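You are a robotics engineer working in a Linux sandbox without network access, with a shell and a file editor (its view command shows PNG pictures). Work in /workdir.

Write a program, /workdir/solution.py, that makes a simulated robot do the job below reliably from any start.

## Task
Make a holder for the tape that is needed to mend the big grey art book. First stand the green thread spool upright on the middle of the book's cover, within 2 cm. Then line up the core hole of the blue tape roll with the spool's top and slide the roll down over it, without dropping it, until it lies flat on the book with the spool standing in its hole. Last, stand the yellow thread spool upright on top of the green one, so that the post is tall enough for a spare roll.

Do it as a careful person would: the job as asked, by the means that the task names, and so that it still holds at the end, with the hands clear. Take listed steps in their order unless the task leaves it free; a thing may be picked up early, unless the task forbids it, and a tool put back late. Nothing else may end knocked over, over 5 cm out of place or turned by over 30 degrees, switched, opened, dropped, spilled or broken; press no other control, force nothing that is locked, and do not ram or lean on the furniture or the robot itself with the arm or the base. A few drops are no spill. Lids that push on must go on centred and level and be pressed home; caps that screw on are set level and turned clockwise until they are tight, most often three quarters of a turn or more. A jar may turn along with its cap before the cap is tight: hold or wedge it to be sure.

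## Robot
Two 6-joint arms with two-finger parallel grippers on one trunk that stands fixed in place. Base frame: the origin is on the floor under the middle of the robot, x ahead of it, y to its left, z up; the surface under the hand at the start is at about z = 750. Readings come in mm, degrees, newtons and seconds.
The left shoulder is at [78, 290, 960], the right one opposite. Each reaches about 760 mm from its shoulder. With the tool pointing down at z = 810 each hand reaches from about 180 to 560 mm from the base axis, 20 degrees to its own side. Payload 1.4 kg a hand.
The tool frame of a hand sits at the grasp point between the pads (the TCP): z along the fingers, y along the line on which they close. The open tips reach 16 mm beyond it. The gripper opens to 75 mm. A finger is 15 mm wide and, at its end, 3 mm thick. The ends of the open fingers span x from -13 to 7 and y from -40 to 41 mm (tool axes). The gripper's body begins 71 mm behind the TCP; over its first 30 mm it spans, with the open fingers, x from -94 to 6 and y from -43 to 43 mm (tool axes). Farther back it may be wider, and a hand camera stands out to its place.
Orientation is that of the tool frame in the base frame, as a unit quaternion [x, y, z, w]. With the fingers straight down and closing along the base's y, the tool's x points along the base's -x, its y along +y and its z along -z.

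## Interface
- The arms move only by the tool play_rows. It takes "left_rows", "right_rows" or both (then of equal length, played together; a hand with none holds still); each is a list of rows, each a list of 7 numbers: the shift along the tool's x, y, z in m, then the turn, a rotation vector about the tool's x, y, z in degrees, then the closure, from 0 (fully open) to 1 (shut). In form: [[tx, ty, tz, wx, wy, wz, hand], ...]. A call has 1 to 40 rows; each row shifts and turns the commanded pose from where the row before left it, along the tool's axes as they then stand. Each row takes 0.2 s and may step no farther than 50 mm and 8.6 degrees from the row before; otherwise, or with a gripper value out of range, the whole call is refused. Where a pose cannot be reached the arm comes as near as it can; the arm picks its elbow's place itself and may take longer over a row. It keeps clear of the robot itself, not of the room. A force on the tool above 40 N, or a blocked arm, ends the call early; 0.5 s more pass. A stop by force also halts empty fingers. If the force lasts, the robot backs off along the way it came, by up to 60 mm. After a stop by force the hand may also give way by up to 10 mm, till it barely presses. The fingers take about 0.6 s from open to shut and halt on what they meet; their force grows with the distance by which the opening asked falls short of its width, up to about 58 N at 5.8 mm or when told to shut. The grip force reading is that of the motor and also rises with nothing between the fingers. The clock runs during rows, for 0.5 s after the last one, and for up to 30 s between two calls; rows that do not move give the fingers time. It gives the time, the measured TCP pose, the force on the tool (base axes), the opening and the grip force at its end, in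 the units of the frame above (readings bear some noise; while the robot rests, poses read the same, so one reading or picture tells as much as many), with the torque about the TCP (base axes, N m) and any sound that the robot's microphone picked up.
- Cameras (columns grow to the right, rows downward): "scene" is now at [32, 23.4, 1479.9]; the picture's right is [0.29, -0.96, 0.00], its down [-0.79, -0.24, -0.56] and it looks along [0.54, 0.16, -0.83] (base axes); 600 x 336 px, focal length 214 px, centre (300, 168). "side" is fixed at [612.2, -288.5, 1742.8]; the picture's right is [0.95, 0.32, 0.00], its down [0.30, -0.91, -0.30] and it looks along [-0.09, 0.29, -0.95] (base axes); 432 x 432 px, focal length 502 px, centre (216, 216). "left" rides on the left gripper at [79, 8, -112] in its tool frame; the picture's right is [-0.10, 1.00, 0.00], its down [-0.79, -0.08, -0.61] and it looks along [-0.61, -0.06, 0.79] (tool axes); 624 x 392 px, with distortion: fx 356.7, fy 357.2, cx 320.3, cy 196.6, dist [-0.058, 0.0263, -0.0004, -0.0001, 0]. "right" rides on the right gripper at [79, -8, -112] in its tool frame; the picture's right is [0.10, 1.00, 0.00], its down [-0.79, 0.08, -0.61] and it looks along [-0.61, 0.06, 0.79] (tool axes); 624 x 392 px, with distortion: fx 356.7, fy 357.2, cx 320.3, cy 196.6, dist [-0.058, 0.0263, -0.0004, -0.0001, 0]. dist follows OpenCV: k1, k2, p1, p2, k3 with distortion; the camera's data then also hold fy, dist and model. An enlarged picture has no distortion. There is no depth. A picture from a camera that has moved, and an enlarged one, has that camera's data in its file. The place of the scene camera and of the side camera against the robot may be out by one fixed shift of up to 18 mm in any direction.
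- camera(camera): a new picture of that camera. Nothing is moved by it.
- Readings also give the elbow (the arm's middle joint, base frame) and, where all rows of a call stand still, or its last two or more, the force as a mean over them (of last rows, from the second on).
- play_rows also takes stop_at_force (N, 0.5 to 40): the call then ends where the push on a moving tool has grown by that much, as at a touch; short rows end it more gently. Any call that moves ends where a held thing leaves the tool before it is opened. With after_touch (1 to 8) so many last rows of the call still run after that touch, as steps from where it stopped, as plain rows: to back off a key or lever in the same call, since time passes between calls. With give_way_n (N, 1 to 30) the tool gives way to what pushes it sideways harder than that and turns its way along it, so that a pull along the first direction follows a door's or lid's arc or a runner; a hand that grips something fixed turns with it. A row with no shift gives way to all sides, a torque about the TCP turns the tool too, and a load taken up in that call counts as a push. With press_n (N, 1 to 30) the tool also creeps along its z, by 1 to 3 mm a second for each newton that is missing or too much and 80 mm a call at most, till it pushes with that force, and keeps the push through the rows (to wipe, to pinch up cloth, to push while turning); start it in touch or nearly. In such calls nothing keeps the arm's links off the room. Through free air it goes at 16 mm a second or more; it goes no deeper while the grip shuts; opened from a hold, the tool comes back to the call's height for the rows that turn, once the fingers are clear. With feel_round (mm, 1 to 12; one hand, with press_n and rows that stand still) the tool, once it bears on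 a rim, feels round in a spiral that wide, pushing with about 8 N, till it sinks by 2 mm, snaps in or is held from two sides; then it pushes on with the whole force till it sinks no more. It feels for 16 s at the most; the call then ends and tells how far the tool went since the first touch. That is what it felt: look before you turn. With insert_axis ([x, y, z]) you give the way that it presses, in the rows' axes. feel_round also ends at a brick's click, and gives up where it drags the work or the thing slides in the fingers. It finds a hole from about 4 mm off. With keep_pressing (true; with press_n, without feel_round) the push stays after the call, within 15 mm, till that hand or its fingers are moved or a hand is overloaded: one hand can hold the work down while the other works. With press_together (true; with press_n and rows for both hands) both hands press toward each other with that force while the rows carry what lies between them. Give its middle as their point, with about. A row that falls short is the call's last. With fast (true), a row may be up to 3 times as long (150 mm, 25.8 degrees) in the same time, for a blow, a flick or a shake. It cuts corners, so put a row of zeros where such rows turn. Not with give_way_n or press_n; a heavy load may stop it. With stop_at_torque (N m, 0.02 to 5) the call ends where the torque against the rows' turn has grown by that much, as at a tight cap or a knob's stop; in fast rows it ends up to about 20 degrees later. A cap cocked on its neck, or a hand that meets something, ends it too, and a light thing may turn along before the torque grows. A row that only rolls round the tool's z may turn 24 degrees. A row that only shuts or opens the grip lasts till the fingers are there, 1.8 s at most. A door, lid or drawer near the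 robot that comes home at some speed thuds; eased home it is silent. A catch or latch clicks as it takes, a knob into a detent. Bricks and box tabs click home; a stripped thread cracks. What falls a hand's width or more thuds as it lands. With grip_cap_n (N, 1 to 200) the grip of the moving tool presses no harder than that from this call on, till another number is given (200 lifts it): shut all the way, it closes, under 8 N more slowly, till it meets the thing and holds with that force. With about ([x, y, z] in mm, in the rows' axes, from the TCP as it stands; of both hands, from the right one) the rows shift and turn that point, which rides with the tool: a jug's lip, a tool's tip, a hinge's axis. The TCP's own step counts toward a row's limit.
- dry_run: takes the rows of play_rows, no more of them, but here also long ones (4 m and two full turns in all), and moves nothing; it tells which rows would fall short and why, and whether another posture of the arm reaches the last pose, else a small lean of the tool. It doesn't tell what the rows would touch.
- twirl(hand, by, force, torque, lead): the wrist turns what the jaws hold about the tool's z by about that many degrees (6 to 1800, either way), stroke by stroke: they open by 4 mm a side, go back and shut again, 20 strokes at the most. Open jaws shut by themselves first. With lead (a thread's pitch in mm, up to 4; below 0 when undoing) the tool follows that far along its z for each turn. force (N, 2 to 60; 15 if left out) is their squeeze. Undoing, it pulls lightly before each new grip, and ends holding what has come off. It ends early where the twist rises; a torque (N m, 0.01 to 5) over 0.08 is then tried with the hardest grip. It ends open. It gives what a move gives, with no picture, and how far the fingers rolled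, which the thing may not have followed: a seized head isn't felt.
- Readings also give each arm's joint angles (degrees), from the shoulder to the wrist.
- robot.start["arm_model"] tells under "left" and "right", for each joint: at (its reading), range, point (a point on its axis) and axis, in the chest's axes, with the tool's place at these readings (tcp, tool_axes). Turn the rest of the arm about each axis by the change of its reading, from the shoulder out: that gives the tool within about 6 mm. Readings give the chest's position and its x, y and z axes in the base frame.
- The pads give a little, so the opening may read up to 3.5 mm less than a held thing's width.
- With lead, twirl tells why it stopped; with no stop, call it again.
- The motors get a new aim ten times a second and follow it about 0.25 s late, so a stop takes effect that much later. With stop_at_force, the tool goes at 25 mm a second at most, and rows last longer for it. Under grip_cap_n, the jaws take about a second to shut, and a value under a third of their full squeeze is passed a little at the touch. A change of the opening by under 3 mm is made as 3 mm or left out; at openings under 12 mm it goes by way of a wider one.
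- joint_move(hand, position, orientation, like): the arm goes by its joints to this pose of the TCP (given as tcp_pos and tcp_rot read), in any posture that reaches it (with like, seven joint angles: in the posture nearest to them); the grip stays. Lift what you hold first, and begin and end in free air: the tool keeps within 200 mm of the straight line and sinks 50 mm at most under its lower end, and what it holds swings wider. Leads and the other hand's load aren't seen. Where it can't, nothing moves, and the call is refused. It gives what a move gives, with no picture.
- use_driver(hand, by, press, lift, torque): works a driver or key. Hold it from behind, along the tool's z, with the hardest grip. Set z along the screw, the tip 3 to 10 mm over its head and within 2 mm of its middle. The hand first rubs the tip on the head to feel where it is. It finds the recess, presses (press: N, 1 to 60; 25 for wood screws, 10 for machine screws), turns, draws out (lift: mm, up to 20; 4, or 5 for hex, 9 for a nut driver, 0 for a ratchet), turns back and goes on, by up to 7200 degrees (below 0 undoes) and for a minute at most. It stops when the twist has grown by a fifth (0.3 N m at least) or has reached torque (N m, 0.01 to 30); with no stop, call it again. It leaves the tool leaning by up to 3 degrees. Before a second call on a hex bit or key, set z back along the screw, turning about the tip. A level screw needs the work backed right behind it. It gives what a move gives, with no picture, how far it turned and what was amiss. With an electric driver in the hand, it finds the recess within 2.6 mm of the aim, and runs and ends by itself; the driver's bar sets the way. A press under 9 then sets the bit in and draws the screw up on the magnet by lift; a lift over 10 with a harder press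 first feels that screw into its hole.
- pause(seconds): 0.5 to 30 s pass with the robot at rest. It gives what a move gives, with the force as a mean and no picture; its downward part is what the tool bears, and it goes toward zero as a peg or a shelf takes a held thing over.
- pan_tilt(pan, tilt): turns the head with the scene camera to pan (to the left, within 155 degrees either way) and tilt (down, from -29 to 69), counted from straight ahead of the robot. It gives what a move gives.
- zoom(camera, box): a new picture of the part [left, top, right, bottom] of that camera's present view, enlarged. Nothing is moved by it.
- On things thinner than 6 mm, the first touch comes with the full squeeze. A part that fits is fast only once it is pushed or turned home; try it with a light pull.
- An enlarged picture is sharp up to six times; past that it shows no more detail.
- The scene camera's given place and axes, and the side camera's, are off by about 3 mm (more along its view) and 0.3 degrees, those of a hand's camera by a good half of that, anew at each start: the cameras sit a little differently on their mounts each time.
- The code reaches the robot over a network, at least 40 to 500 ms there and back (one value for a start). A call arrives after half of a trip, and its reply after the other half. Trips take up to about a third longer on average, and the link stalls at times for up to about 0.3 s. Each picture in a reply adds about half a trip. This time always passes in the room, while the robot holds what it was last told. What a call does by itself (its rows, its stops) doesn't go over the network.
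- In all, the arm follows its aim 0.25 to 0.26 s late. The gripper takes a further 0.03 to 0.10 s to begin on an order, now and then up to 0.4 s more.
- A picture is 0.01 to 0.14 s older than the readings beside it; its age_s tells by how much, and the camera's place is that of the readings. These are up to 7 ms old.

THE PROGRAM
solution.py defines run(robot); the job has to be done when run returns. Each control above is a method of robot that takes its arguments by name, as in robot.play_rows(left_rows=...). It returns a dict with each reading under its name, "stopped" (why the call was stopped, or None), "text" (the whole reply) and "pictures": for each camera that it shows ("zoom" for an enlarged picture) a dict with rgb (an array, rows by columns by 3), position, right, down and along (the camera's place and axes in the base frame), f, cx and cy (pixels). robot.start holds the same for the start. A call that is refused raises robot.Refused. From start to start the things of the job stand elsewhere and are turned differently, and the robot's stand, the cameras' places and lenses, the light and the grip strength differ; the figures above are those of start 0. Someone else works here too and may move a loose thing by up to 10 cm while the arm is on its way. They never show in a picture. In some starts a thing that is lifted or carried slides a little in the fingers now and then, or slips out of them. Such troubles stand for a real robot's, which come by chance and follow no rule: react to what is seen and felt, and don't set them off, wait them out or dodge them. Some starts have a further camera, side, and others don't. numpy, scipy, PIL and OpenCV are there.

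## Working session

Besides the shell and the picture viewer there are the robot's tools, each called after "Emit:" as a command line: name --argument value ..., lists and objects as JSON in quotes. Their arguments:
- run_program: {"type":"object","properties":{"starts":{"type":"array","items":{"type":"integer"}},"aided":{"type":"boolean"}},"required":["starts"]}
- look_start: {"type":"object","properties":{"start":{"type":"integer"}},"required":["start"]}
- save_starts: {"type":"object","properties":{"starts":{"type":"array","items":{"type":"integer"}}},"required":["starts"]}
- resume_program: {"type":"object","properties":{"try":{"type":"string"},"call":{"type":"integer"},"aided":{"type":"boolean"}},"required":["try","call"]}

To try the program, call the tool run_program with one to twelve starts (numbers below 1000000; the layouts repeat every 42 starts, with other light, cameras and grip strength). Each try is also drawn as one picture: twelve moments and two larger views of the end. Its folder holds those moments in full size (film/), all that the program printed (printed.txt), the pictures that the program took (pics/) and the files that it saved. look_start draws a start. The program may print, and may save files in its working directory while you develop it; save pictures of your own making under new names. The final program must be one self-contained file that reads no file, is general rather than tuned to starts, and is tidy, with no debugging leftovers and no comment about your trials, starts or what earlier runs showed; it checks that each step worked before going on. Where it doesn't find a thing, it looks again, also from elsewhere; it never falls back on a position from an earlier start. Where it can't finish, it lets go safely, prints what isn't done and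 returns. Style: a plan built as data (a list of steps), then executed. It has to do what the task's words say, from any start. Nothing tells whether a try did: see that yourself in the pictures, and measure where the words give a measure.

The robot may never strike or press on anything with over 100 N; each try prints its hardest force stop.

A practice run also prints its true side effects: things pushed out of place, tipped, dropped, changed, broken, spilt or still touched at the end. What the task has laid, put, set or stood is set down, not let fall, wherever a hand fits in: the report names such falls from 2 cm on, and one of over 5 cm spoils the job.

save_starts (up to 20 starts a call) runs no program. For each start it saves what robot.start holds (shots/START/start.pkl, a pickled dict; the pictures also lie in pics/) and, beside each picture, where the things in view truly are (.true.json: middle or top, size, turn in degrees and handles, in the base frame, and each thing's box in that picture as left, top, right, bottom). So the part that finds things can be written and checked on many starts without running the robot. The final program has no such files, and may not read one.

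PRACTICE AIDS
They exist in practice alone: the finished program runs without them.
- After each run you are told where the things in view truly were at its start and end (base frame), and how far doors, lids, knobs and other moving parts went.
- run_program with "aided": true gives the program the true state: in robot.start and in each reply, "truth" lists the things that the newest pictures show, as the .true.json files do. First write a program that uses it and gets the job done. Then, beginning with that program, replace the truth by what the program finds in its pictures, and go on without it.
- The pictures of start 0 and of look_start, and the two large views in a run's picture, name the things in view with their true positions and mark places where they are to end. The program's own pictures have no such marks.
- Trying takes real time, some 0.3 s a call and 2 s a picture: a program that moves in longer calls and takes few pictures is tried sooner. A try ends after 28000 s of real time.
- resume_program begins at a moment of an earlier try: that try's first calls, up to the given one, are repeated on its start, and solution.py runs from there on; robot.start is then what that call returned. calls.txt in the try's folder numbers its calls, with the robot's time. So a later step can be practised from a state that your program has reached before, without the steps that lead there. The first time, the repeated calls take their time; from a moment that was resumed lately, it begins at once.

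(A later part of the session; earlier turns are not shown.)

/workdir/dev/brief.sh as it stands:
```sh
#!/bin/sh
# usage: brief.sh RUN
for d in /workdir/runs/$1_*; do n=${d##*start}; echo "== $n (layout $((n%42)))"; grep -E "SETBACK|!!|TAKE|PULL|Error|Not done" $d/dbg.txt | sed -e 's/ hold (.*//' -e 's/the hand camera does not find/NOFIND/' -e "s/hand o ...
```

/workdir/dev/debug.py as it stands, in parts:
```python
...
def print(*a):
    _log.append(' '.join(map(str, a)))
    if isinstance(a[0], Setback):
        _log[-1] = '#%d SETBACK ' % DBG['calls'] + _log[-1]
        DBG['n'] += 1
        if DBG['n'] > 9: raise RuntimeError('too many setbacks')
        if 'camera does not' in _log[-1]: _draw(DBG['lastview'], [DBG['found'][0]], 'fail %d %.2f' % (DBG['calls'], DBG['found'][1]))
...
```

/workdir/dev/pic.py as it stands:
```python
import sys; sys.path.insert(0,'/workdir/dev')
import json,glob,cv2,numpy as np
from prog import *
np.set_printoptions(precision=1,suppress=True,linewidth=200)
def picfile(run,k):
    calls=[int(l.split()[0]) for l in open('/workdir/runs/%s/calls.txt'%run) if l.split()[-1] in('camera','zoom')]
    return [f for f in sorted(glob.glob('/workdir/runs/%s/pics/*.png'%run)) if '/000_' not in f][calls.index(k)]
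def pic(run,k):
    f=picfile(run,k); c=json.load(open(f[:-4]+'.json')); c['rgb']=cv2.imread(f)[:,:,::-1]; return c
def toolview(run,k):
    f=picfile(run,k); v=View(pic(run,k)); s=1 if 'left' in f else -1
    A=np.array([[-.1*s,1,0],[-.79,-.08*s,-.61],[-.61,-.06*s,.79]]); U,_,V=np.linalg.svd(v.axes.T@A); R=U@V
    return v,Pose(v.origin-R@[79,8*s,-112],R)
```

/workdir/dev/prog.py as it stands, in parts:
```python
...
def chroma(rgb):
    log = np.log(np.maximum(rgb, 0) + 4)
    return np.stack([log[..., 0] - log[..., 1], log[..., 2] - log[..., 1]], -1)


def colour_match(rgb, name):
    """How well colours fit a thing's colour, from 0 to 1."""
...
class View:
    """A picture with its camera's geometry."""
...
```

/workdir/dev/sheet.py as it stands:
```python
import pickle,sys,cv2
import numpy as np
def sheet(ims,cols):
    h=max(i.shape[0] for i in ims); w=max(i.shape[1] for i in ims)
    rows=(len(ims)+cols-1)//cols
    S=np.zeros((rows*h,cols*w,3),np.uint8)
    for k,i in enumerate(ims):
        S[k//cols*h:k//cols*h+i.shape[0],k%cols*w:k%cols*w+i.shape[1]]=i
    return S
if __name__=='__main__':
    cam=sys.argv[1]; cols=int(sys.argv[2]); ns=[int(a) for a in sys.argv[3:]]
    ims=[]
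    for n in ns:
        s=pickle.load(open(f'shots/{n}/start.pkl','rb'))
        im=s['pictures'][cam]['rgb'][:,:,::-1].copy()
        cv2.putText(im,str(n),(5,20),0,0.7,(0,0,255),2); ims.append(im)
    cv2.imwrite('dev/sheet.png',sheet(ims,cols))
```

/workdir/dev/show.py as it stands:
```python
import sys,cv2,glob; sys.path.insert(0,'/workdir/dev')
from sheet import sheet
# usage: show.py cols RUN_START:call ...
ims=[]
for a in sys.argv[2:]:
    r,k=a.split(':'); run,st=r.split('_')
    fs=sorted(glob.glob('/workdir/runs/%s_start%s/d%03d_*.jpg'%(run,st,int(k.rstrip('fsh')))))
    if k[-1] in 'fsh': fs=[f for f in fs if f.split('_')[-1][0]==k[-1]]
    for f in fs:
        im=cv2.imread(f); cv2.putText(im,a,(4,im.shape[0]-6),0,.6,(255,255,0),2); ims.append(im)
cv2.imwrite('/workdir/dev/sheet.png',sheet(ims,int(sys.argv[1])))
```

Emit:
run_program --starts '[438,480,522,564,457,499,541,583,430,436,426,456]'

```text
start 438: the program ran to its end; ended at 121 s after 102 calls; force stops 0; side effects: none; picture: runs/038_start438/film.png
truly, at the start (base frame, mm): thread spool middle [380.0, -136.0, 777.0], turned 74.0 degrees; art book middle [573.0, -16.0, 768.0], turned 50.0 degrees; masking tape middle [472.0, -363.0, 762.0], turned -50.0 degrees; thread spool middle [306.0, -146.0, 777.0], turned -170.0 degrees
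truly, at the end (base frame, mm): thread spool middle [578.0, -16.0, 813.0], turned 52.0 degrees; art book middle [573.0, -16.0, 768.0], turned 50.0 degrees; masking tape middle [583.0, -25.0, 798.0], turned -25.0 degrees; thread spool middle [574.0, -15.0, 867.0], turned -135.0 degrees; drawing folder middle [279.0, -718.0, 766.0], turned 137.0 degrees; sketchbook middle [124.0, -746.0, 761.0], turned 137.0 degrees; sketchbook middle [141.0, -750.0, 755.0], turned 132.0 degrees
truly, parts that move: table easel drawer slides from 0 (shut) to 150 (open) mm: 0 at the start, 0 to 0 on the way, 0 at the end; paint dryer power switch turns from 0 (shut) to 50 (open) degrees: -0 at the start, -0 to -0 on the way, -0 at the end
The tape holder stands.

start 480: the program ran to its end; ended at 177 s after 128 calls; force stops 0; side effects: none; picture: runs/038_start480/film.png
truly, at the start (base frame, mm): thread spool middle [380.0, -136.0, 777.0], turned 74.0 degrees; art book middle [573.0, -16.0, 768.0], turned 50.0 degrees; masking tape middle [472.0, -363.0, 762.0], turned -50.0 degrees; thread spool middle [306.0, -146.0, 777.0], turned -170.0 degrees
truly, at the end (base frame, mm): thread spool middle [578.0, -16.0, 813.0], turned 51.0 degrees; art book middle [573.0, -16.0, 768.0], turned 50.0 degrees; masking tape middle [582.0, -23.0, 798.0], turned -31.0 degrees; thread spool middle [578.0, -16.0, 867.0], turned 144.0 degrees; drawing folder middle [279.0, -718.0, 766.0], turned 137.0 degrees; sketchbook middle [124.0, -746.0, 761.0], turned 137.0 degrees; sketchbook middle [141.0, -750.0, 755.0], turned 132.0 degrees
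truly, parts that move: table easel drawer slides from 0 (shut) to 150 (open) mm: 0 at the start, 0 to 0 on the way, 0 at the end; paint dryer power switch turns from 0 (shut) to 50 (open) degrees: -0 at the start, -0 to -0 on the way, -0 at the end
The tape holder stands.

start 522: the program ran to its end; ended at 262 s after 167 calls; force stops 0; side effects: none; picture: runs/038_start522/film.png
truly, at the start (base frame, mm): thread spool middle [380.0, -136.0, 777.0], turned 74.0 degrees; art book middle [573.0, -16.0, 768.0], turned 50.0 degrees; masking tape middle [472.0, -363.0, 762.0], turned -50.0 degrees; thread spool middle [306.0, -146.0, 777.0], turned -170.0 degrees; flower study middle [786.0, -320.0, 969.0], turned -135.0 degrees
truly, at the end (base frame, mm): thread spool middle [577.0, -17.0, 813.0], turned 52.0 degrees; art book middle [573.0, -16.0, 768.0], turned 50.0 degrees; masking tape middle [582.0, -24.0, 798.0], turned -25.0 degrees; thread spool middle [576.0, -15.0, 867.0], turned -97.0 degrees; drawing folder middle [279.0, -718.0, 766.0], turned 137.0 degrees; sketchbook middle [124.0, -746.0, 761.0], turned 137.0 degrees; sketchbook middle [141.0, -750.0, 755.0], turned 132.0 degrees
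truly, parts that move: table easel drawer slides from 0 (shut) to 150 (open) mm: 0 at the start, 0 to 0 on the way, 0 at the end; paint dryer power switch turns from 0 (shut) to 50 (open) degrees: -0 at the start, -0 to -0 on the way, -0 at the end
The tape holder stands.

start 564: the program ran to its end; ended at 128 s after 114 calls; force stops 0; side effects: none; picture: runs/038_start564/film.png
truly, at the start (base frame, mm): thread spool middle [380.0, -136.0, 777.0], turned 74.0 degrees; art book middle [573.0, -16.0, 768.0], turned 50.0 degrees; masking tape middle [472.0, -363.0, 762.0], turned -50.0 degrees; thread spool middle [306.0, -146.0, 777.0], turned -170.0 degrees; flower study middle [786.0, -320.0, 969.0], turned -135.0 degrees
truly, at the end (base frame, mm): thread spool middle [576.0, -15.0, 813.0], turned 55.0 degrees; art book middle [573.0, -16.0, 768.0], turned 50.0 degrees; masking tape middle [581.0, -23.0, 798.0], turned -23.0 degrees; thread spool middle [572.0, -15.0, 867.0], turned -134.0 degrees; drawing folder middle [279.0, -718.0, 766.0], turned 137.0 degrees; sketchbook middle [124.0, -746.0, 761.0], turned 137.0 degrees; sketchbook middle [141.0, -750.0, 755.0], turned 132.0 degrees
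truly, parts that move: table easel drawer slides from 0 (shut) to 150 (open) mm: 0 at the start, 0 to 0 on the way, 0 at the end; paint dryer power switch turns from 0 (shut) to 50 (open) degrees: -0 at the start, -0 to -0 on the way, -0 at the end
The tape holder stands.

start 457: the program ran to its end; ended at 157 s after 116 calls; force stops 0; side effects: none; picture: runs/038_start457/film.png
truly, at the start (base frame, mm): thread spool middle [331.0, -35.0, 777.0], turned 104.0 degrees; art book middle [607.0, -80.0, 768.0], turned 132.0 degrees; masking tape middle [469.0, -285.0, 762.0], turned -45.0 degrees; thread spool middle [316.0, -139.0, 777.0], turned -22.0 degrees; flower study middle [786.0, -320.0, 969.0], turned -135.0 degrees
truly, at the end (base frame, mm): thread spool middle [609.0, -76.0, 813.0], turned 85.0 degrees; art book middle [607.0, -80.0, 768.0], turned 132.0 degrees; masking tape middle [610.0, -83.0, 798.0], turned -41.0 degrees; thread spool middle [606.0, -76.0, 867.0], turned -71.0 degrees; drawing folder middle [279.0, -718.0, 766.0], turned 137.0 degrees; sketchbook middle [124.0, -746.0, 761.0], turned 137.0 degrees; sketchbook middle [141.0, -750.0, 755.0], turned 132.0 degrees
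truly, parts that move: table easel drawer slides from 0 (shut) to 150 (open) mm: 0 at the start, 0 to 0 on the way, 0 at the end; paint dryer power switch turns from 0 (shut) to 50 (open) degrees: -0 at the start, -0 to -0 on the way, -0 at the end
The tape holder stands.

start 499: the program ran to its end; ended at 118 s after 105 calls; force stops 0; side effects: none; picture: runs/038_start499/film.png
truly, at the start (base frame, mm): thread spool middle [331.0, -35.0, 777.0], turned 104.0 degrees; art book middle [607.0, -80.0, 768.0], turned 132.0 degrees; masking tape middle [469.0, -285.0, 762.0], turned -45.0 degrees; thread spool middle [316.0, -139.0, 777.0], turned -22.0 degrees
truly, at the end (base frame, mm): thread spool middle [607.0, -73.0, 813.0], turned 64.0 degrees; art book middle [607.0, -80.0, 768.0], turned 132.0 degrees; masking tape middle [611.0, -80.0, 798.0], turned -34.0 degrees; thread spool middle [605.0, -74.0, 867.0], turned -72.0 degrees; drawing folder middle [279.0, -718.0, 766.0], turned 137.0 degrees; sketchbook middle [124.0, -746.0, 761.0], turned 137.0 degrees; sketchbook middle [141.0, -750.0, 755.0], turned 132.0 degrees
truly, parts that move: table easel drawer slides from 0 (shut) to 150 (open) mm: 0 at the start, 0 to 0 on the way, 0 at the end; paint dryer power switch turns from 0 (shut) to 50 (open) degrees: -0 at the start, -0 to -0 on the way, -0 at the end
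The tape holder stands.

start 541: the program ran to its end; ended at 144 s after 119 calls; force stops 0; side effects: none; picture: runs/038_start541/film.png
truly, at the start (base frame, mm): thread spool middle [331.0, -35.0, 777.0], turned 104.0 degrees; art book middle [607.0, -80.0, 768.0], turned 132.0 degrees; masking tape middle [469.0, -285.0, 762.0], turned -45.0 degrees; thread spool middle [316.0, -139.0, 777.0], turned -22.0 degrees; flower study middle [786.0, -320.0, 969.0], turned -135.0 degrees
truly, at the end (base frame, mm): thread spool middle [605.0, -72.0, 813.0], turned 65.0 degrees; art book middle [607.0, -80.0, 768.0], turned 132.0 degrees; masking tape middle [603.0, -63.0, 798.0], turned 29.0 degrees; thread spool middle [603.0, -72.0, 867.0], turned -73.0 degrees; drawing folder middle [279.0, -718.0, 766.0], turned 137.0 degrees; sketchbook middle [124.0, -746.0, 761.0], turned 137.0 degrees; sketchbook middle [141.0, -750.0, 755.0], turned 132.0 degrees
truly, parts that move: table easel drawer slides from 0 (shut) to 150 (open) mm: 0 at the start, 0 to 0 on the way, 0 at the end; paint dryer power switch turns from 0 (shut) to 50 (open) degrees: -0 at the start, -0 to -0 on the way, -0 at the end
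The tape holder stands.

start 583: the program ran to its end; ended at 115 s after 102 calls; force stops 0; side effects: none; picture: runs/038_start583/film.png
truly, at the start (base frame, mm): thread spool middle [331.0, -35.0, 777.0], turned 104.0 degrees; art book middle [607.0, -80.0, 768.0], turned 132.0 degrees; masking tape middle [469.0, -285.0, 762.0], turned -45.0 degrees; thread spool middle [316.0, -139.0, 777.0], turned -22.0 degrees
truly, at the end (base frame, mm): thread spool middle [606.0, -75.0, 813.0], turned 65.0 degrees; art book middle [607.0, -80.0, 768.0], turned 132.0 degrees; masking tape middle [612.0, -83.0, 798.0], turned -27.0 degrees; thread spool middle [605.0, -76.0, 867.0], turned -74.0 degrees; drawing folder middle [279.0, -718.0, 766.0], turned 137.0 degrees; sketchbook middle [124.0, -746.0, 761.0], turned 137.0 degrees; sketchbook middle [141.0, -750.0, 755.0], turned 132.0 degrees
truly, parts that move: table easel drawer slides from 0 (shut) to 150 (open) mm: 0 at the start, 0 to 0 on the way, 0 at the end; paint dryer power switch turns from 0 (shut) to 50 (open) degrees: -0 at the start, -0 to -0 on the way, -0 at the end
The tape holder stands.

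start 430: the program ran to its end; ended at 126 s after 108 calls; force stops 0; side effects: none; picture: runs/038_start430/film.png
truly, at the start (base frame, mm): thread spool middle [522.0, 49.0, 777.0], turned -17.0 degrees; art book middle [372.0, 255.0, 768.0], turned -4.0 degrees; masking tape middle [641.0, -46.0, 762.0], turned -115.0 degrees; thread spool middle [376.0, -202.0, 777.0], turned -133.0 degrees
truly, at the end (base frame, mm): thread spool middle [373.0, 251.0, 813.0], turned 44.0 degrees; art book middle [372.0, 255.0, 768.0], turned -4.0 degrees; masking tape middle [382.0, 247.0, 798.0], turned -96.0 degrees; thread spool middle [372.0, 249.0, 867.0], turned -41.0 degrees; blank watercolour board middle [565.0, 455.0, 751.0], turned -90.0 degrees
truly, parts that move: table easel drawer slides from 0 (shut) to 150 (open) mm: 0 at the start, 0 to 0 on the way, 0 at the end
The tape holder stands.

start 436: the program ran to its end; ended at 126 s after 104 calls; force stops 0; side effects: none; picture: runs/038_start436/film.png
truly, at the start (base frame, mm): thread spool middle [398.0, -274.0, 777.0], turned -162.0 degrees; art book middle [618.0, -66.0, 768.0], turned 84.0 degrees; masking tape middle [724.0, -325.0, 762.0], turned -115.0 degrees; thread spool middle [454.0, -366.0, 777.0], turned 127.0 degrees
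truly, at the end (base frame, mm): thread spool middle [623.0, -66.0, 813.0], turned 179.0 degrees; art book middle [618.0, -66.0, 768.0], turned 84.0 degrees; masking tape middle [627.0, -75.0, 798.0], turned -82.0 degrees; thread spool middle [620.0, -67.0, 867.0], turned 173.0 degrees
truly, parts that move: table easel drawer slides from 0 (shut) to 150 (open) mm: 0 at the start, 0 to 0 on the way, 0 at the end; paint dryer power switch turns from 0 (shut) to 50 (open) degrees: -0 at the start, -0 to -0 on the way, -0 at the end
The tape holder stands.

start 426: the program ran to its end; ended at 154 s after 116 calls; force stops 0; side effects: none; picture: runs/038_start426/film.png
truly, at the start (base frame, mm): thread spool middle [578.0, -164.0, 777.0], turned -111.0 degrees; art book middle [603.0, 59.0, 768.0], turned -173.0 degrees; masking tape middle [579.0, -323.0, 762.0], turned 66.0 degrees; thread spool middle [397.0, -222.0, 777.0], turned -81.0 degrees
truly, at the end (base frame, mm): thread spool middle [603.0, 63.0, 813.0], turned -122.0 degrees; art book middle [603.0, 59.0, 768.0], turned -173.0 degrees; masking tape middle [606.0, 55.0, 798.0], turned 72.0 degrees; thread spool middle [598.0, 64.0, 867.0], turned -41.0 degrees
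truly, parts that move: table easel drawer slides from 0 (shut) to 150 (open) mm: 0 at the start, 0 to 0 on the way, 0 at the end; paint dryer power switch turns from 0 (shut) to 50 (open) degrees: -0 at the start, -0 to -0 on the way, -0 at the end
The tape holder stands.

start 456: the program ran to its end; ended at 190 s after 134 calls; force stops 0; side effects: none; picture: runs/038_start456/film.png
truly, at the start (base frame, mm): thread spool middle [528.0, -183.0, 777.0], turned 22.0 degrees; art book middle [437.0, -1.0, 768.0], turned 133.0 degrees; masking tape middle [743.0, -47.0, 762.0], turned 44.0 degrees; thread spool middle [623.0, -241.0, 777.0], turned 69.0 degrees; blank watercolour board middle [361.0, 297.0, 751.0], turned -45.0 degrees; watercolour pan middle [456.0, 350.0, 758.0], turned -135.0 degrees; watercolour pan middle [414.0, 392.0, 758.0], turned -135.0 degrees; wash brush middle [325.0, 417.0, 755.0], turned -133.0 degrees
truly, at the end (base frame, mm): thread spool middle [441.0, -6.0, 813.0], turned 42.0 degrees; art book middle [437.0, -1.0, 768.0], turned 133.0 degrees; masking tape middle [449.0, -13.0, 798.0], turned 55.0 degrees; thread spool middle [442.0, -6.0, 867.0], turned 99.0 degrees; wet watercolour board middle [191.0, 481.0, 751.0], turned -47.0 degrees; wash brush middle [325.0, 417.0, 755.0], turned -133.0 degrees; stiff tracing film middle [60.0, 626.0, 751.0], turned -43.0 degrees; taped line drawing middle [262.0, 757.0, 810.0], turned -45.0 degrees; paint dryer middle [444.0, 511.0, 784.0], turned 45.0 degrees; light box middle [262.0, 757.0, 780.0], turned -45.0 degrees; paint dryer power switch middle [487.0, 531.0, 820.0], turned to -0.0 degrees (shut 0.0, open 50.0); watercolour pan middle [414.0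, 392.0, 758.0], turned -135.0 degrees; blank watercolour board middle [361.0, 297.0, 751.0], turned -45.0 degrees; watercolour pan middle [456.0, 350.0, 758.0], turned -135.0 degrees
truly, parts that move: paint dryer power switch turns from 0 (shut) to 50 (open) degrees: -0 at the start, -0 to -0 on the way, -0 at the end; table easel drawer slides from 0 (shut) to 150 (open) mm: 0 at the start, 0 to 0 on the way, 0 at the end
The tape holder stands.
```

```bash
cd /workdir; sh dev/brief.sh 038; grep -h SURVEY runs/038_start522/dbg.txt | cut -c1-170
```

```text
== 426 (layout 6)
#9 TAKE green right cost 4.1 pitch 54 yaw 15 d366
#16 SETBACK NOFIND the green spool where it was
#23 TAKE green right cost 3.8 pitch 53 yaw 32 d363
#53 TAKE tape right cost 4.5 pitch 48 yaw -2 d348
#85 TAKE yellow left cost 0.7 pitch 49 yaw -4 d455
== 430 (layout 10)
#9 TAKE green left cost 0.7 pitch 36 yaw -1 d395
#39 TAKE tape right cost 3.1 pitch 48 yaw -10 d454
#74 TAKE yellow left cost 0.7 pitch 41 yaw -2 d446
== 436 (layout 16)
#9 TAKE green right cost 0.8 pitch 49 yaw 37 d208
#39 TAKE tape right cost 5.9 pitch 52 yaw -13 d486
#73 TAKE yellow right cost 1.0 pitch 50 yaw -9 d235
== 438 (layout 18)
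#9 TAKE green right cost 0.9 pitch 45 yaw 23 d225
#40 TAKE tape right cost 1.6 pitch 45 yaw 5 d270
#73 TAKE yellow left cost 0.8 pitch 49 yaw -10 d343
== 456 (layout 36)
#9 TAKE green right cost 0.3 pitch 37 yaw -23 d371
#16 SETBACK the green spool has been moved
#23 TAKE green right cost 0.1 pitch 37 yaw 5 d408
#52 PULL tape right cost 12.7 pitch 54 yaw 45 d490
#69 TAKE tape right cost 1.4 pitch 41 yaw -3 d455
#103 TAKE yellow right cost 0.0 pitch 42 yaw 5 d417
== 457 (layout 37)
#9 TAKE green right cost 0.3 pitch 45 yaw 16 d235
#16 SETBACK the green spool has been moved
#23 TAKE green right cost 0.2 pitch 45 yaw -4 d318
#54 TAKE tape right cost 1.4 pitch 41 yaw 4 d271
#86 TAKE yellow right cost 0.8 pitch 49 yaw 37 d178
== 480 (layout 18)
#9 TAKE green right cost 1.0 pitch 45 yaw 22 d227
#39 TAKE tape right cost 1.4 pitch 41 yaw 4 d280
#72 TAKE yellow left cost 0.7 pitch 50 yaw -10 d336
#77 SETBACK the yellow spool has been moved
#84 TAKE yellow left cost 0.7 pitch 49 yaw -30 d344
#89 SETBACK the yellow spool has been moved
#96 TAKE yellow right cost 0.9 pitch 45 yaw 46 d187
== 499 (layout 37)
#9 TAKE green right cost 0.3 pitch 41 yaw 15 d238
#40 TAKE tape right cost 1.5 pitch 41 yaw -5 d262
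#73 TAKE yellow right cost 0.9 pitch 49 yaw 37 d186
== 522 (layout 18)
#9 TAKE green right cost 0.8 pitch 45 yaw 22 d221
#42 TAKE tape right cost 1.4 pitch 41 yaw 4 d279
#75 TAKE yellow left cost 0.6 pitch 49 yaw -9 d341
#80 SETBACK the yellow spool has been moved
#87 TAKE yellow left cost 0.8 pitch 49 yaw -29 d354
#92 SETBACK the yellow spool has been moved
#99 TAKE yellow right cost 1.1 pitch 49 yaw 37 d173
#104 SETBACK NOFIND the yellow spool where it was
#111 TAKE yellow right cost 1.5 pitch 49 yaw 57 d223
#116 SETBACK NOFIND the yellow spool where it was
#123 TAKE yellow right cost 2.1 pitch 49 yaw 76 d283
#128 SETBACK NOFIND the yellow spool where it was
#135 TAKE yellow left cost 3.1 pitch 41 yaw -49 d402
== 541 (layout 37)
#9 TAKE green right cost 0.4 pitch 41 yaw 16 d238
#38 TAKE tape right cost 1.4 pitch 41 yaw -5 d263
#45 SETBACK NOFIND the tape roll where it was
#52 TAKE tape right cost 1.7 pitch 41 yaw -22 d232
#87 TAKE yellow right cost 0.9 pitch 49 yaw 38 d181
== 564 (layout 18)
#9 TAKE green right cost 0.9 pitch 45 yaw 23 d228
#14 SETBACK the green spool has been moved
#21 TAKE green right cost 0.5 pitch 45 yaw 32 d198
#49 TAKE tape right cost 1.4 pitch 41 yaw 5 d280
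#82 TAKE yellow left cost 0.8 pitch 49 yaw -10 d348
== 583 (layout 37)
#9 TAKE green right cost 0.3 pitch 45 yaw 18 d226
#38 TAKE tape right cost 1.3 pitch 41 yaw -3 d257
#71 TAKE yellow right cost 0.9 pitch 49 yaw 40 d184
#9 SURVEY book (575.4 -9.4 789.6 50.4) green (-193.0 -120.0 -9.0) yellow (-267.3 -130.6 -9.0) tape (-101.2 -347.6 -23.5)
#42 SURVEY book (575.4 -9.4 789.6 50.4) green (4.5 0.2 27.0) yellow (-267.4 -130.6 -9.0) tape (-101.2 -347.6 -23.5)
#75 SURVEY book (575.4 -9.4 789.5 50.4) green (4.5 0.0 27.0) yellow (-267.0 -130.8 -9.0) tape (8.3 -7.8 12.4)
#87 SURVEY book (575.3 -9.3 789.8 50.4) green (4.4 -0.0 27.0) yellow (-267.3 -130.6 -9.0) tape (8.2 -7.8 12.4)
#99 SURVEY book (575.4 -9.4 789.6 50.4) green (4.5 0.1 27.0) yellow (-267.4 -130.6 -9.0) tape (8.3 -7.8 12.4)
#111 SURVEY book (575.4 -9.4 789.6 50.4) green (4.4 0.1 27.0) yellow (-267.4 -130.6 -9.0) tape (8.2 -7.8 12.4)
#123 SURVEY book (575.4 -9.4 789.6 50.4) green (4.5 0.1 27.0) yellow (-267.4 -130.5 -9.0) tape (8.2 -7.8 12.4)
#135 SURVEY book (575.4 -9.4 789.6 50.4) green (4.5 0.0 27.0) yellow (-267.4 -130.6 -9.0) tape (8.2 -7.8 12.4)
#167 SURVEY book (575.5 -9.4 789.5 50.4) green (3.7 0.0 27.0) yellow (3.3 1.4 80.9) tape (8.2 -7.8 12.5)
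```

```bash
cd /workdir; awk '/^#75 TAKE/,/^#150/' runs/038_start522/dbg.txt | grep -v "book sides\|refresh False\|SURVEY" | cut -c1-170 | head -70; echo; awk '/^#72 TAKE/,/^#110/' runs/038_start480/dbg.txt | grep -v "book sides\|refresh False\|SURVEY" | cut -c1-170 | head -32; grep "see \|PUT" runs/038_start522/dbg.txt | head -12; python3 dev/show.py 3 038_522:80 038_522:92 038_522:104 038_522:116 038_522:128 038_522:140
```

```text
#75 TAKE yellow left cost 0.6 pitch 49 yaw -9 d341 hold (4.1 0.0 -1.7)
   #76 l n2 at (198.9 520.1 1000.0) lag (-0.5 1.0 0.0) d374 F (0.3 -0.1 0.2) w75.0/0 
   #77 l n23 at (283.7 -68.7 930.0) lag (-4.5 1.7 0.0) d347 F (-5.2 0.7 -0.9) w75.0/0 
   #78 l n4 at (286.1 -72.9 868.6) lag (0.4 1.6 4.9) d317 F (0.1 0.4 1.8) w75.0/0 
  #80 see yellow s0.95 moved (24.2 -30.3 10.4) rel (93.3 -46.1 -77.7) lean (-1.6 0.3 -0.0)
#80 SETBACK the yellow spool has been moved
   #81 l n3 at (284.1 -70.5 896.7) lag (-2.7 1.1 -7.0) d334 F (-0.1 1.2 -2.3) w75.0/0 
   #82 l n24 at (199.8 518.7 998.7) lag (-1.2 -0.5 -1.3) d373 F (-6.0 0.4 -3.4) w75.0/0 
  #86 find yellow s0.78 {'by_head': True} (308.0 -139.9 780.8)
#87 TAKE yellow left cost 0.8 pitch 49 yaw -29 d354 hold (4.1 0.0 -1.7)
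   #88 l n2 at (199.5 519.1 998.9) lag (-1.0 -0.1 -1.1) d373 F (-2.3 0.4 -2.2) w75.0/0 
   #89 l n24 at (307.2 -65.8 931.3) lag (-2.1 1.2 1.3) d369 F (-7.8 -2.2 -1.7) w75.0/0 
   #90 l n4 at (308.2 -68.6 869.1) lag (0.8 0.5 6.0) d340 F (-2.9 -0.6 2.2) w75.0/0 
  #91 find green s0.00 {'standing_only': True} None
  #92 see yellow s0.93 moved (20.8 -33.7 10.2) rel (79.8 -73.7 -78.2) lean (-2.7 1.7 0.0)
#92 SETBACK the yellow spool has been moved
   #93 l n3 at (306.4 -66.2 896.5) lag (-2.2 0.3 -6.6) d356 F (-0.6 0.7 -2.1) w75.0/0 
   #94 l n24 at (199.0 520.1 1000.3) lag (-0.4 0.9 0.3) d369 F (-1.3 0.1 -0.7) w75.0/0 
#99 TAKE yellow right cost 1.1 pitch 49 yaw 37 d173 hold (4.1 0.0 -1.7)
   #100 r n2 at (199.0 -520.2 1000.6) lag (-0.4 -1.0 0.6) d378 F (-0.6 -0.2 -1.1) w75.0/0 
   #101 r n20 at (291.4 -213.3 931.1) lag (-0.2 -1.8 1.1) d252 F (1.1 -2.0 0.8) w75.0/0 
   #102 r n4 at (292.0 -213.0 864.2) lag (0.5 -1.8 2.6) d203 F (-2.3 -0.6 1.5) w75.0/0 
#104 SETBACK the hand camera does not find the yellow spool where it was
   #105 r n3 at (288.8 -214.3 898.1) lag (-3.0 -1.9 -3.5) d230 F (-2.1 2.5 -3.9) w75.0/0 
   #106 r n20 at (199.7 -517.9 999.7) lag (-1.9 0.9 -0.3) d378 F (-4.1 0.1 -3.0) w75.0/0 
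#111 TAKE yellow right cost 1.5 pitch 49 yaw 57 d223 hold (4.1 0.0 -1.7)
   #112 r n2 at (199.7 -518.2 999.9) lag (-1.7 0.7 -0.1) d378 F (-2.7 0.2 -1.6) w75.0/0 
   #113 r n22 at (312.0 -218.1 928.5) lag (-3.9 -1.1 -1.5) d305 F (-2.0 -0.6 -2.6) w75.0/0 
   #114 r n4 at (316.1 -217.1 863.9) lag (0.3 -1.4 2.1) d266 F (1.6 -1.3 1.6) w75.0/0 
#116 SETBACK the hand camera does not find the yellow spool where it was
   #117 r n3 at (312.2 -217.3 897.2) lag (-3.5 -0.4 -4.6) d288 F (-0.8 -0.9 -3.6) w75.0/0 
   #118 r n22 at (199.9 -517.9 998.9) lag (-1.8 1.1 -1.1) d378 F (-3.6 0.9 -3.3) w75.0/0 
  #122 find yellow s0.78 {'by_head': True} (308.0 -139.9 780.6)
#123 TAKE yellow right cost 2.1 pitch 49 yaw 76 d283 hold (4.1 0.0 -1.7)
   #124 r n2 at (199.8 -517.8 999.1) lag (-2.0 1.0 -0.9) d378 F (-2.6 0.6 -1.2) w75.0/0 
   #125 r n25 at (337.1 -213.6 930.3) lag (-3.2 -1.2 0.3) d361 F (-5.8 1.4 -1.0) w75.0/0 
   #126 r n4 at (342.0 -213.4 865.2) lag (1.6 -2.5 3.1) d329 F (-1.8 1.3 1.4) w75.0/0 
#128 SETBACK the hand camera does not find the yellow spool where it was
   #129 r n3 at (337.3 -213.6 897.5) lag (-3.0 -1.3 -4.6) d346 F (0.2 -0.8 -2.3) w75.0/0 
   #130 r n25 at (199.9 -517.7 999.6) lag (-2.0 1.2 -0.4) d378 F (-4.2 0.8 -3.5) w75.0/0 
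#135 TAKE yellow left cost 3.1 pitch 41 yaw -49 d402 hold (4.3 0.0 -1.1)
   #136 l n2 at (199.0 520.8 1000.9) lag (0.1 1.3 0.9) d369 F (1.0 -0.6 0.8) w75.0/0 
   #137 l n25 at (327.6 -80.3 933.3) lag (-1.7 0.2 3.3) d437 F (1.0 -0.2 0.8) w75.0/0 
   #138 l n3 at (329.7 -82.9 880.2) lag (1.6 0.5 7.1) d413 F (0.9 -0.4 1.9) w75.0/0 
  #140 find green s0.00 {'standing_only': True} None
  #140 find tape s0.00 {'standing_only': True} None
  #141 see yellow s0.93 moved (15.2 -33.1 3.6) rel (49.4 -83.6 -96.0) lean (-0.9 3.9 0.1)
   #142 l n6 at (297.8 -152.9 838.1) lag (1.6 2.4 7.6) d403 F (-3.4 -0.5 1.7) w75.0/0 
  #143 see yellow s1.00 moved (-0.9 5.1 4.8) rel (11.8 -10.6 -49.1) lean (-0.6 5.1 0.1)
   #144 l n4 at (289.7 -170.5 787.8) lag (-1.1 0.6 4.4) d403 F (-3.4 -0.1 1.7) w75.0/0 
  #145 see yellow s1.00 moved (1.0 0.2 1.1) rel (0.8 5.0 2.3) lean (1.3 6.9 0.2)
   #146 l n2 at (290.7 -171.8 788.6) lag (0.5 0.9 5.2) d403 F (-4.4 -0.2 1.4) w30.1/60 
   #147 l n5 at (288.3 -167.9 822.4) lag (-4.1 0.4 -11.0) d410 F (1.2 -0.3 -4.0) w30.1/60 
  #148 held yellow s0.88 rel (-5.2 2.3 2.0) tilt (1.6 0.5) 
#148 PUT yellow (579.9 -9.3 870.6) bias (-13.6 -28.9 9.5) GOAL
   #149 l n13 at (505.6 65.9 899.2) lag (-2.1 -2.3 -1.1) d373 F (-7.3 -0.1 -0.9) w30.1/60 
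  #151 held yellow s0.82 rel (-6.6 -0.5 1.9) tilt (1.0 0.3) 
  #151 see tape s0.89 moved (1.7 13.3 -7.5) rel (110.8 -55.9 -95.1) lean (-1.4 4.6 1.9)
   #152 l n8 at (575.4 -22.6 889.9) lag (-0.8 1.3 5.1) d471 F (-11.0 0.4 -1.3) w30.1/60 
  #153 held yellow s0.70 rel (-6.4 -1.5 1.8) tilt (-1.1 -0.5) 
  #153 below s0.90 moved (-2.6 0.9 5.0) MISS (-4.6 2.5 13.9)
   #154 l n1 at (575.1 -25.1 880.8) lag (-2.8 1.5 2.9) d472 F (-13.9 0.2 -0.3) w30.1/60 
  #155 held yellow s0.72 rel (-7.9 -1.5 2.3) tilt (-0.2 -0.3) 
  #155 below s1.00 moved (0.4 -0.2 -0.2) MISS (-5.8 0.4 5.5)
   #156 l n1 at (579.4 -28.0 880.4) lag (-1.9 1.7 5.0) d476 F (-10.8 0.6 -1.8) w30.1/61 
  #157 held yellow s0.68 rel (-7.7 -1.3 1.6) tilt (-0.7 -0.4) 
  #157 below s1.00 moved (-0.1 0.4 0.4) MISS (-0.1 0.1 4.1)
  touch, expected at 876.3
   #158 l n1 at (579.7 -28.5 877.0) lag (-1.4 1.5 4.6) d475 F (-6.6 0.8 -1.1) w30.1/60 
  #159 held yellow s0.75 rel (-7.6 -1.5 1.4) tilt (-0.4 -0.3) 

#72 TAKE yellow left cost 0.7 pitch 50 yaw -10 d336 hold (4.1 0.0 -1.7)
   #73 l n2 at (199.8 518.9 998.6) lag (-1.0 -0.4 -1.4) d374 F (1.8 -0.5 1.2) w75.0/0 
   #74 l n23 at (288.5 -63.0 928.4) lag (-4.1 2.5 -1.6) d341 F (-6.0 0.5 -1.0) w75.0/0 
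   #75 l n4 at (290.3 -68.2 866.6) lag (1.2 1.3 4.1) d310 F (0.5 0.0 3.3) w75.0/0 
  #77 see yellow s0.97 moved (19.9 -37.5 8.1) rel (89.2 -53.4 -78.0) lean (-0.8 3.0 -0.0)
#77 SETBACK the yellow spool has been moved
   #78 l n3 at (288.0 -64.4 895.8) lag (-3.2 1.3 -6.7) d327 F (-1.6 0.1 -2.6) w75.0/0 
   #79 l n23 at (199.9 519.8 997.6) lag (-0.2 -0.0 -2.4) d365 F (-4.8 -0.6 -3.4) w75.0/0 
#84 TAKE yellow left cost 0.7 pitch 49 yaw -30 d344 hold (4.1 0.0 -1.7)
   #85 l n2 at (199.9 519.8 997.9) lag (-0.2 -0.0 -2.1) d365 F (-2.6 -0.0 -1.6) w75.0/0 
   #86 l n24 at (312.8 -61.3 930.4) lag (-1.9 1.2 0.4) d358 F (-7.4 -1.5 -1.2) w75.0/0 
   #87 l n4 at (314.7 -64.0 868.2) lag (1.4 1.2 5.5) d329 F (0.5 0.9 3.2) w75.0/0 
  #88 find green s0.00 {'standing_only': True} None
  #89 see yellow s0.93 moved (17.6 -39.8 13.9) rel (75.5 -81.6 -73.8) lean (-2.7 2.3 -0.1)
#89 SETBACK the yellow spool has been moved
   #90 l n3 at (312.6 -62.0 896.3) lag (-1.5 0.6 -6.4) d345 F (1.7 -0.9 -4.6) w75.0/0 
   #91 l n24 at (200.3 518.3 999.5) lag (-1.3 -1.2 -0.5) d367 F (-3.3 -0.3 -4.3) w75.0/0 
#96 TAKE yellow right cost 0.9 pitch 45 yaw 46 d187 hold (4.2 0.0 -1.4)
   #97 r n2 at (198.6 -521.0 1000.0) lag (0.1 -1.7 0.0) d373 F (-2.5 -0.1 -1.6) w75.0/0 
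   #98 r n21 at (296.3 -213.0 934.4) lag (0.7 -2.7 4.4) d270 F (1.2 -1.2 2.3) w75.0/0 
   #99 r n4 at (296.8 -212.5 868.4) lag (1.3 -2.4 2.8) d226 F (-0.8 -0.9 1.3) w75.0/0 
  #101 see yellow s0.97 moved (-1.7 -3.2 -6.8) rel (31.1 56.2 -97.6) lean (1.2 -1.9 2.2)
   #102 r n5 at (302.9 -171.1 822.2) lag (0.2 -4.0 2.5) d202 F (-2.2 1.5 1.2) w75.0/0 
  #103 see yellow s1.00 moved (3.1 1.0 0.0) rel (16.6 18.9 -51.4) lean (1.4 -2.3 2.2)
   #104 r n4 at (308.8 -140.4 772.4) lag (0.6 -1.7 2.1) d197 F (-1.1 -0.6 3.4) w75.0/0 
  #105 see yellow s1.00 moved (1.2 -0.3 0.5) rel (-2.2 -5.6 -1.1) lean (1.0 -1.8 2.2)
   #106 r n2 at (309.0 -140.8 772.1) lag (0.5 -2.2 1.8) d197 F (-0.7 0.6 1.6) w30.2/60 
   #107 r n5 at (303.9 -142.0 816.3) lag (-4.4 -0.4 -4.0) d211 F (-0.5 -0.8 -3.4) w30.2/60 
  #108 held yellow s0.82 rel (-4.0 -5.7 -0.9) tilt (1.3 -0.2) 
#108 PUT yellow (585.7 -5.9 870.4) bias (-3.9 -10.9 -9.2) GOAL
   #109 r n9 at (520.9 -123.0 885.5) lag (-3.7 -3.8 1.3) d371 F (-8.1 -0.8 0.4) w30.2/60 
  #111 held yellow s0.73 rel (-4.7 -2.6 -1.2) tilt (-0.6 0.2) 
  #14 see green s0.93 moved (1.0 -7.9 -7.9) rel (59.8 23.1 -98.8) lean (1.5 -1.4 0.0)
  #16 see green s1.00 moved (1.6 3.3 0.3) rel (20.0 12.7 -50.9) lean (1.6 -2.2 0.0)
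  #18 see green s1.00 moved (0.3 0.9 0.1) rel (2.4 -2.3 0.7) lean (0.4 0.5 -0.0)
  #20 see green s1.00 moved (-0.7 -1.6 0.4) rel (-9.7 -3.7 -4.7) lean (0.0 1.0 -0.0)
  #22 see green s1.00 moved (0.2 -0.0 -0.2) rel (-4.5 -1.5 -1.7) lean (-0.1 1.2 -0.0)
#25 PUT green (575.4 -9.4 816.6) bias (4.2 -4.1 -7.3) GOAL
  #47 see tape s1.00 moved (-2.8 -1.0 -0.5) rel (52.3 54.0 -104.1) lean (2.2 -1.4 1.1)
  #49 see tape s0.98 moved (0.8 0.7 0.1) rel (16.7 50.4 -58.4) lean (2.1 -1.1 1.1)
  #51 see tape s0.91 moved (-0.3 0.5 0.0) rel (-4.0 48.0 -6.0) lean (2.1 -1.2 1.1)
#54 PUT tape (580.0 -9.3 802.1) bias (1.6 -3.3 -7.6) GOAL
  #57 see green s0.97 moved (4.4 -4.8 6.0) rel (109.6 -77.8 -67.2) lean (1.4 -1.4 1.7)
  #80 see yellow s0.95 moved (24.2 -30.3 10.4) rel (93.3 -46.1 -77.7) lean (-1.6 0.3 -0.0)
```

View /workdir/dev/sheet.png

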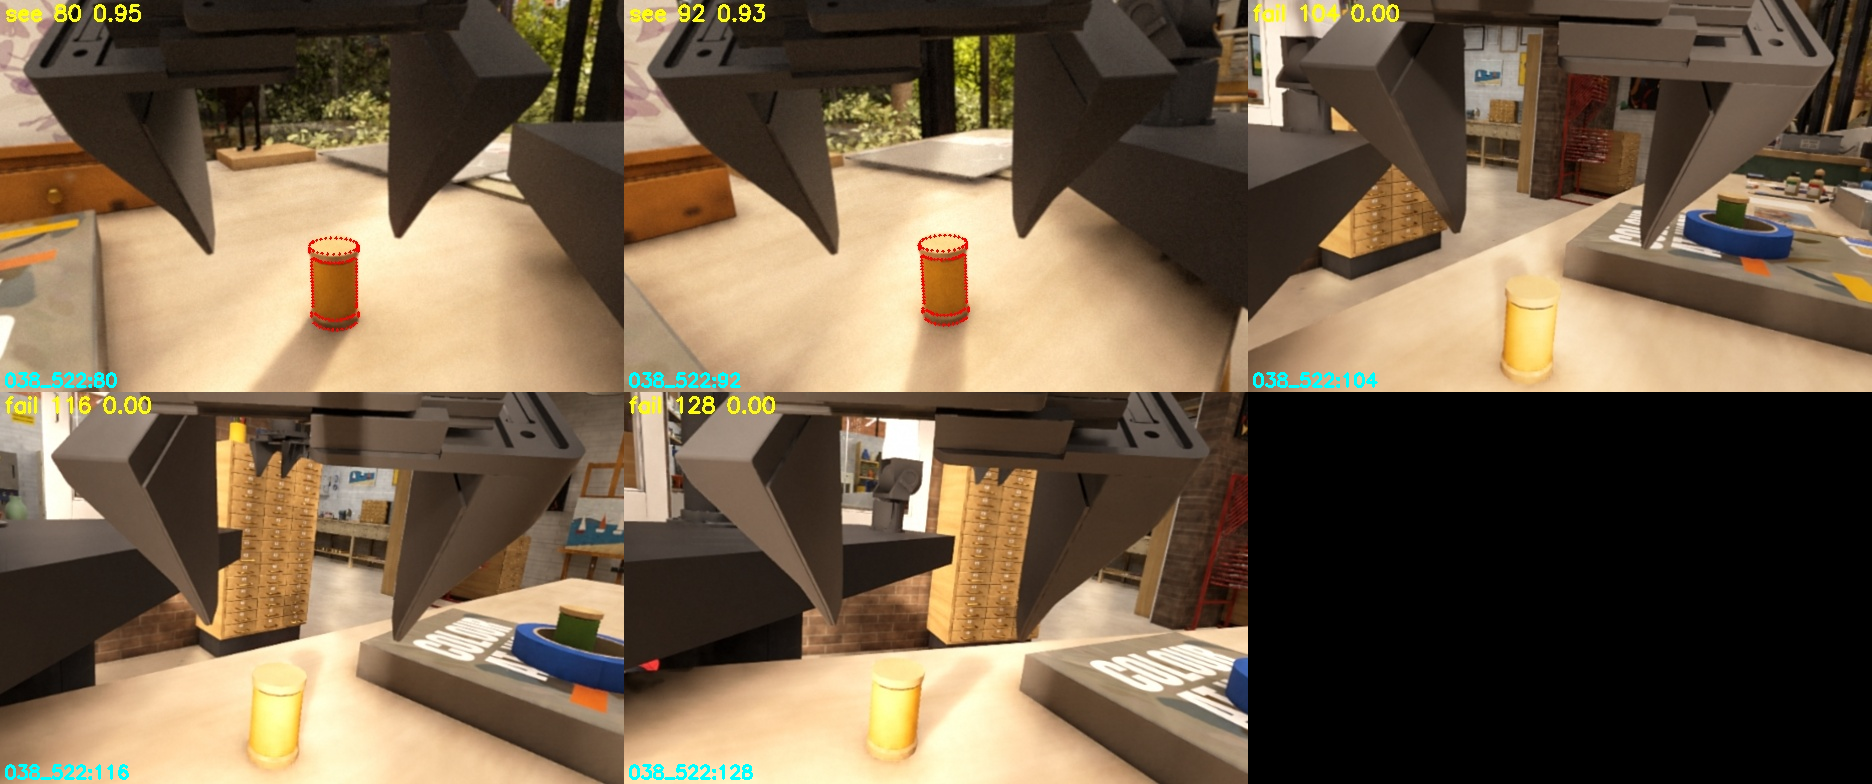

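```bash
cd /workdir/dev; python3 - <<'E'
from pic import *
np.set_printoptions(precision=2,suppress=True)
for k,(x,y) in ((104,(1530-1248,330)),(116,(275,715-392)),(128,(895-624,715-392))):
    v=View(pic('038_start522',k)); im=v.smooth[::-1,::-1]
    print(k)
    for dx in (-40,-22,-18,-10,0,10,18,22,40):
        c=im[y,x+dx]; print('  dx',dx,c.round(),chroma(c),'%.2f'%colour_match(c,'yellow'))
    for dy in (-42,-32,-20,20,32,40,48):
        c=im[y+dy,x]; print('  dy',dy,c.round(),chroma(c),'%.2f'%colour_match(c,'yellow'))
E
ls; cat hl4.py | head -40
```

```text
104
  dx -40 [243. 211. 165.] [ 0.14 -0.24] 0.00
  dx -22 [236. 165.  41.] [ 0.35 -1.32] 0.69
  dx -18 [249. 192.  65.] [ 0.26 -1.04] 0.03
  dx -10 [255. 221. 115.] [ 0.14 -0.64] 0.00
  dx 0 [255. 231. 141.] [ 0.1  -0.48] 0.00
  dx 10 [254. 235. 158.] [ 0.08 -0.39] 0.00
  dx 18 [255. 227. 132.] [ 0.11 -0.53] 0.00
  dx 22 [252. 210. 103.] [ 0.18 -0.69] 0.00
  dx 40 [250. 228. 193.] [ 0.09 -0.16] 0.00
  dy -42 [245. 211. 145.] [ 0.15 -0.37] 0.00
  dy -32 [248. 218. 155.] [ 0.13 -0.34] 0.00
  dy -20 [236. 208. 125.] [ 0.13 -0.49] 0.00
  dy 20 [255. 228. 133.] [ 0.11 -0.53] 0.00
  dy 32 [255. 218. 110.] [ 0.16 -0.67] 0.00
  dy 40 [252. 207. 101.] [ 0.19 -0.7 ] 0.00
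  dy 48 [248. 204. 127.] [ 0.19 -0.47] 0.00
116
  dx -40 [255. 224. 172.] [ 0.13 -0.26] 0.00
  dx -22 [252. 208.  76.] [ 0.19 -0.97] 0.00
  dx -18 [255. 236. 111.] [ 0.08 -0.74] 0.00
  dx -10 [254. 249. 142.] [ 0.02 -0.55] 0.00
  dx 0 [254. 255. 175.] [-0.   -0.37] 0.00
  dx 10 [255. 255. 161.] [ 0.   -0.45] 0.00
  dx 18 [255. 234. 110.] [ 0.08 -0.74] 0.00
  dx 22 [253. 195.  63.] [ 0.25 -1.1 ] 0.02
  dx 40 [255. 249. 209.] [ 0.02 -0.17] 0.00
  dy -42 [255. 236. 165.] [ 0.08 -0.35] 0.00
  dy -32 [254. 234. 161.] [ 0.08 -0.36] 0.00
  dy -20 [240. 210. 126.] [ 0.13 -0.5 ] 0.00
  dy 20 [255. 250. 143.] [ 0.02 -0.55] 0.00
  dy 32 [254. 246. 132.] [ 0.03 -0.61] 0.00
  dy 40 [255. 238. 120.] [ 0.07 -0.67] 0.00
  dy 48 [254. 223. 137.] [ 0.13 -0.48] 0.00
128
  dx -40 [255. 223. 171.] [ 0.13 -0.26] 0.00
  dx -22 [255. 242. 121.] [ 0.05 -0.68] 0.00
  dx -18 [255. 253. 143.] [ 0.01 -0.56] 0.00
  dx -10 [255. 255. 158.] [-0.   -0.47] 0.00
  dx 0 [255. 254. 147.] [ 0.   -0.54] 0.00
  dx 10 [255. 223.  86.] [ 0.13 -0.92] 0.00
  dx 18 [246. 160.  37.] [ 0.42 -1.39] 1.00
  dx 22 [223. 148.  63.] [ 0.4  -0.82] 0.05
  dx 40 [253. 213. 168.] [ 0.17 -0.24] 0.00
  dy -42 [255. 233. 159.] [ 0.09 -0.37] 0.00
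  dy -32 [255. 254. 187.] [ 0.  -0.3] 0.00
  dy -20 [255. 255. 160.] [-0.   -0.46] 0.00
  dy 20 [254. 238. 113.] [ 0.06 -0.73] 0.00
  dy 32 [253. 216.  84.] [ 0.16 -0.91] 0.00
  dy 40 [254. 221. 132.] [ 0.14 -0.51] 0.00
  dy 48 [252. 203. 141.] [ 0.21 -0.35] 0.00
a.py
base.py
bk.py
bk2.py
bk3.py
bk4.py
bk5.py
bk6.py
books.pkl
brief.sh
build.sh
crop.py
cs.py
debug.py
ed.py
exp1.py
exp2.py
exp3.py
exp4.py
exp5.py
final_v1.py
held.pkl
hl.py
hl2.py
hl3.py
hl4.py
hl5.py
jl.py
lay.py
list.py
o1.txt
o2.txt
p.sh
pic.py
prog.py
reach.py
s1.png
sc.py
sheet.png
sheet.py
show.py
src_bak_0230
t1.py
t10.py
t11.py
t12.py
t2.py
t3.py
t4.py
t5.py
t6.py
t7.py
t8.py
t9.py
td.py
vis.py
vis2.py
x_drop.py
x_probe.py
x_trunk.py
yaw.py
from hl import *
import prog
from multiprocessing import Pool
D=[(f,Thing(*t)) for f,t in pickle.load(open('held.pkl','rb'))]
CASES=((0,0),(0,6),(0,14),(10,0),(-10,0),(25,0),(-25,0),(15,8))
class A: pass
def one(a):
    f,t=a; row=[]
    for piv,slide in CASES:
        v,pose,_=load(f); T=in_room(pose,t); arm=A(); arm.pose=pose
        R=Rotation.from_rotvec(pose.rotation[:,1]*piv,degrees=True)
        g=Thing(T.name,pose.position+R.apply(T.centre-pose.position)+slide*UP,R.apply(T.axis)); arm.hold=in_tool(pose,g)
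        try:
            see_held(arm,v); r=in_room(pose,arm.hold); row.append((angle_between(r.axis,T.axis),np.linalg.norm(end_of(r,-1)-end_of(T,-1))))
        except Setback: row.append((np.nan,np.nan))
    return row
if __name__=='__main__':
    D=D[::int(sys.argv[1])]
    with Pool(2) as p: R=np.array(p.map(one,D))
    for name in HEIGHT:
        m=np.array([t.name==name for f,t in D]); print(name,m.sum())
        for j,k in enumerate(CASES):
            print('  ',k,'tilt',np.nanpercentile(R[m,j,0],[50,90,100]),'foot',np.nanpercentile(R[m,j,1],[50,90,100]),'lost',np.isnan(R[m,j,0]).sum())
```

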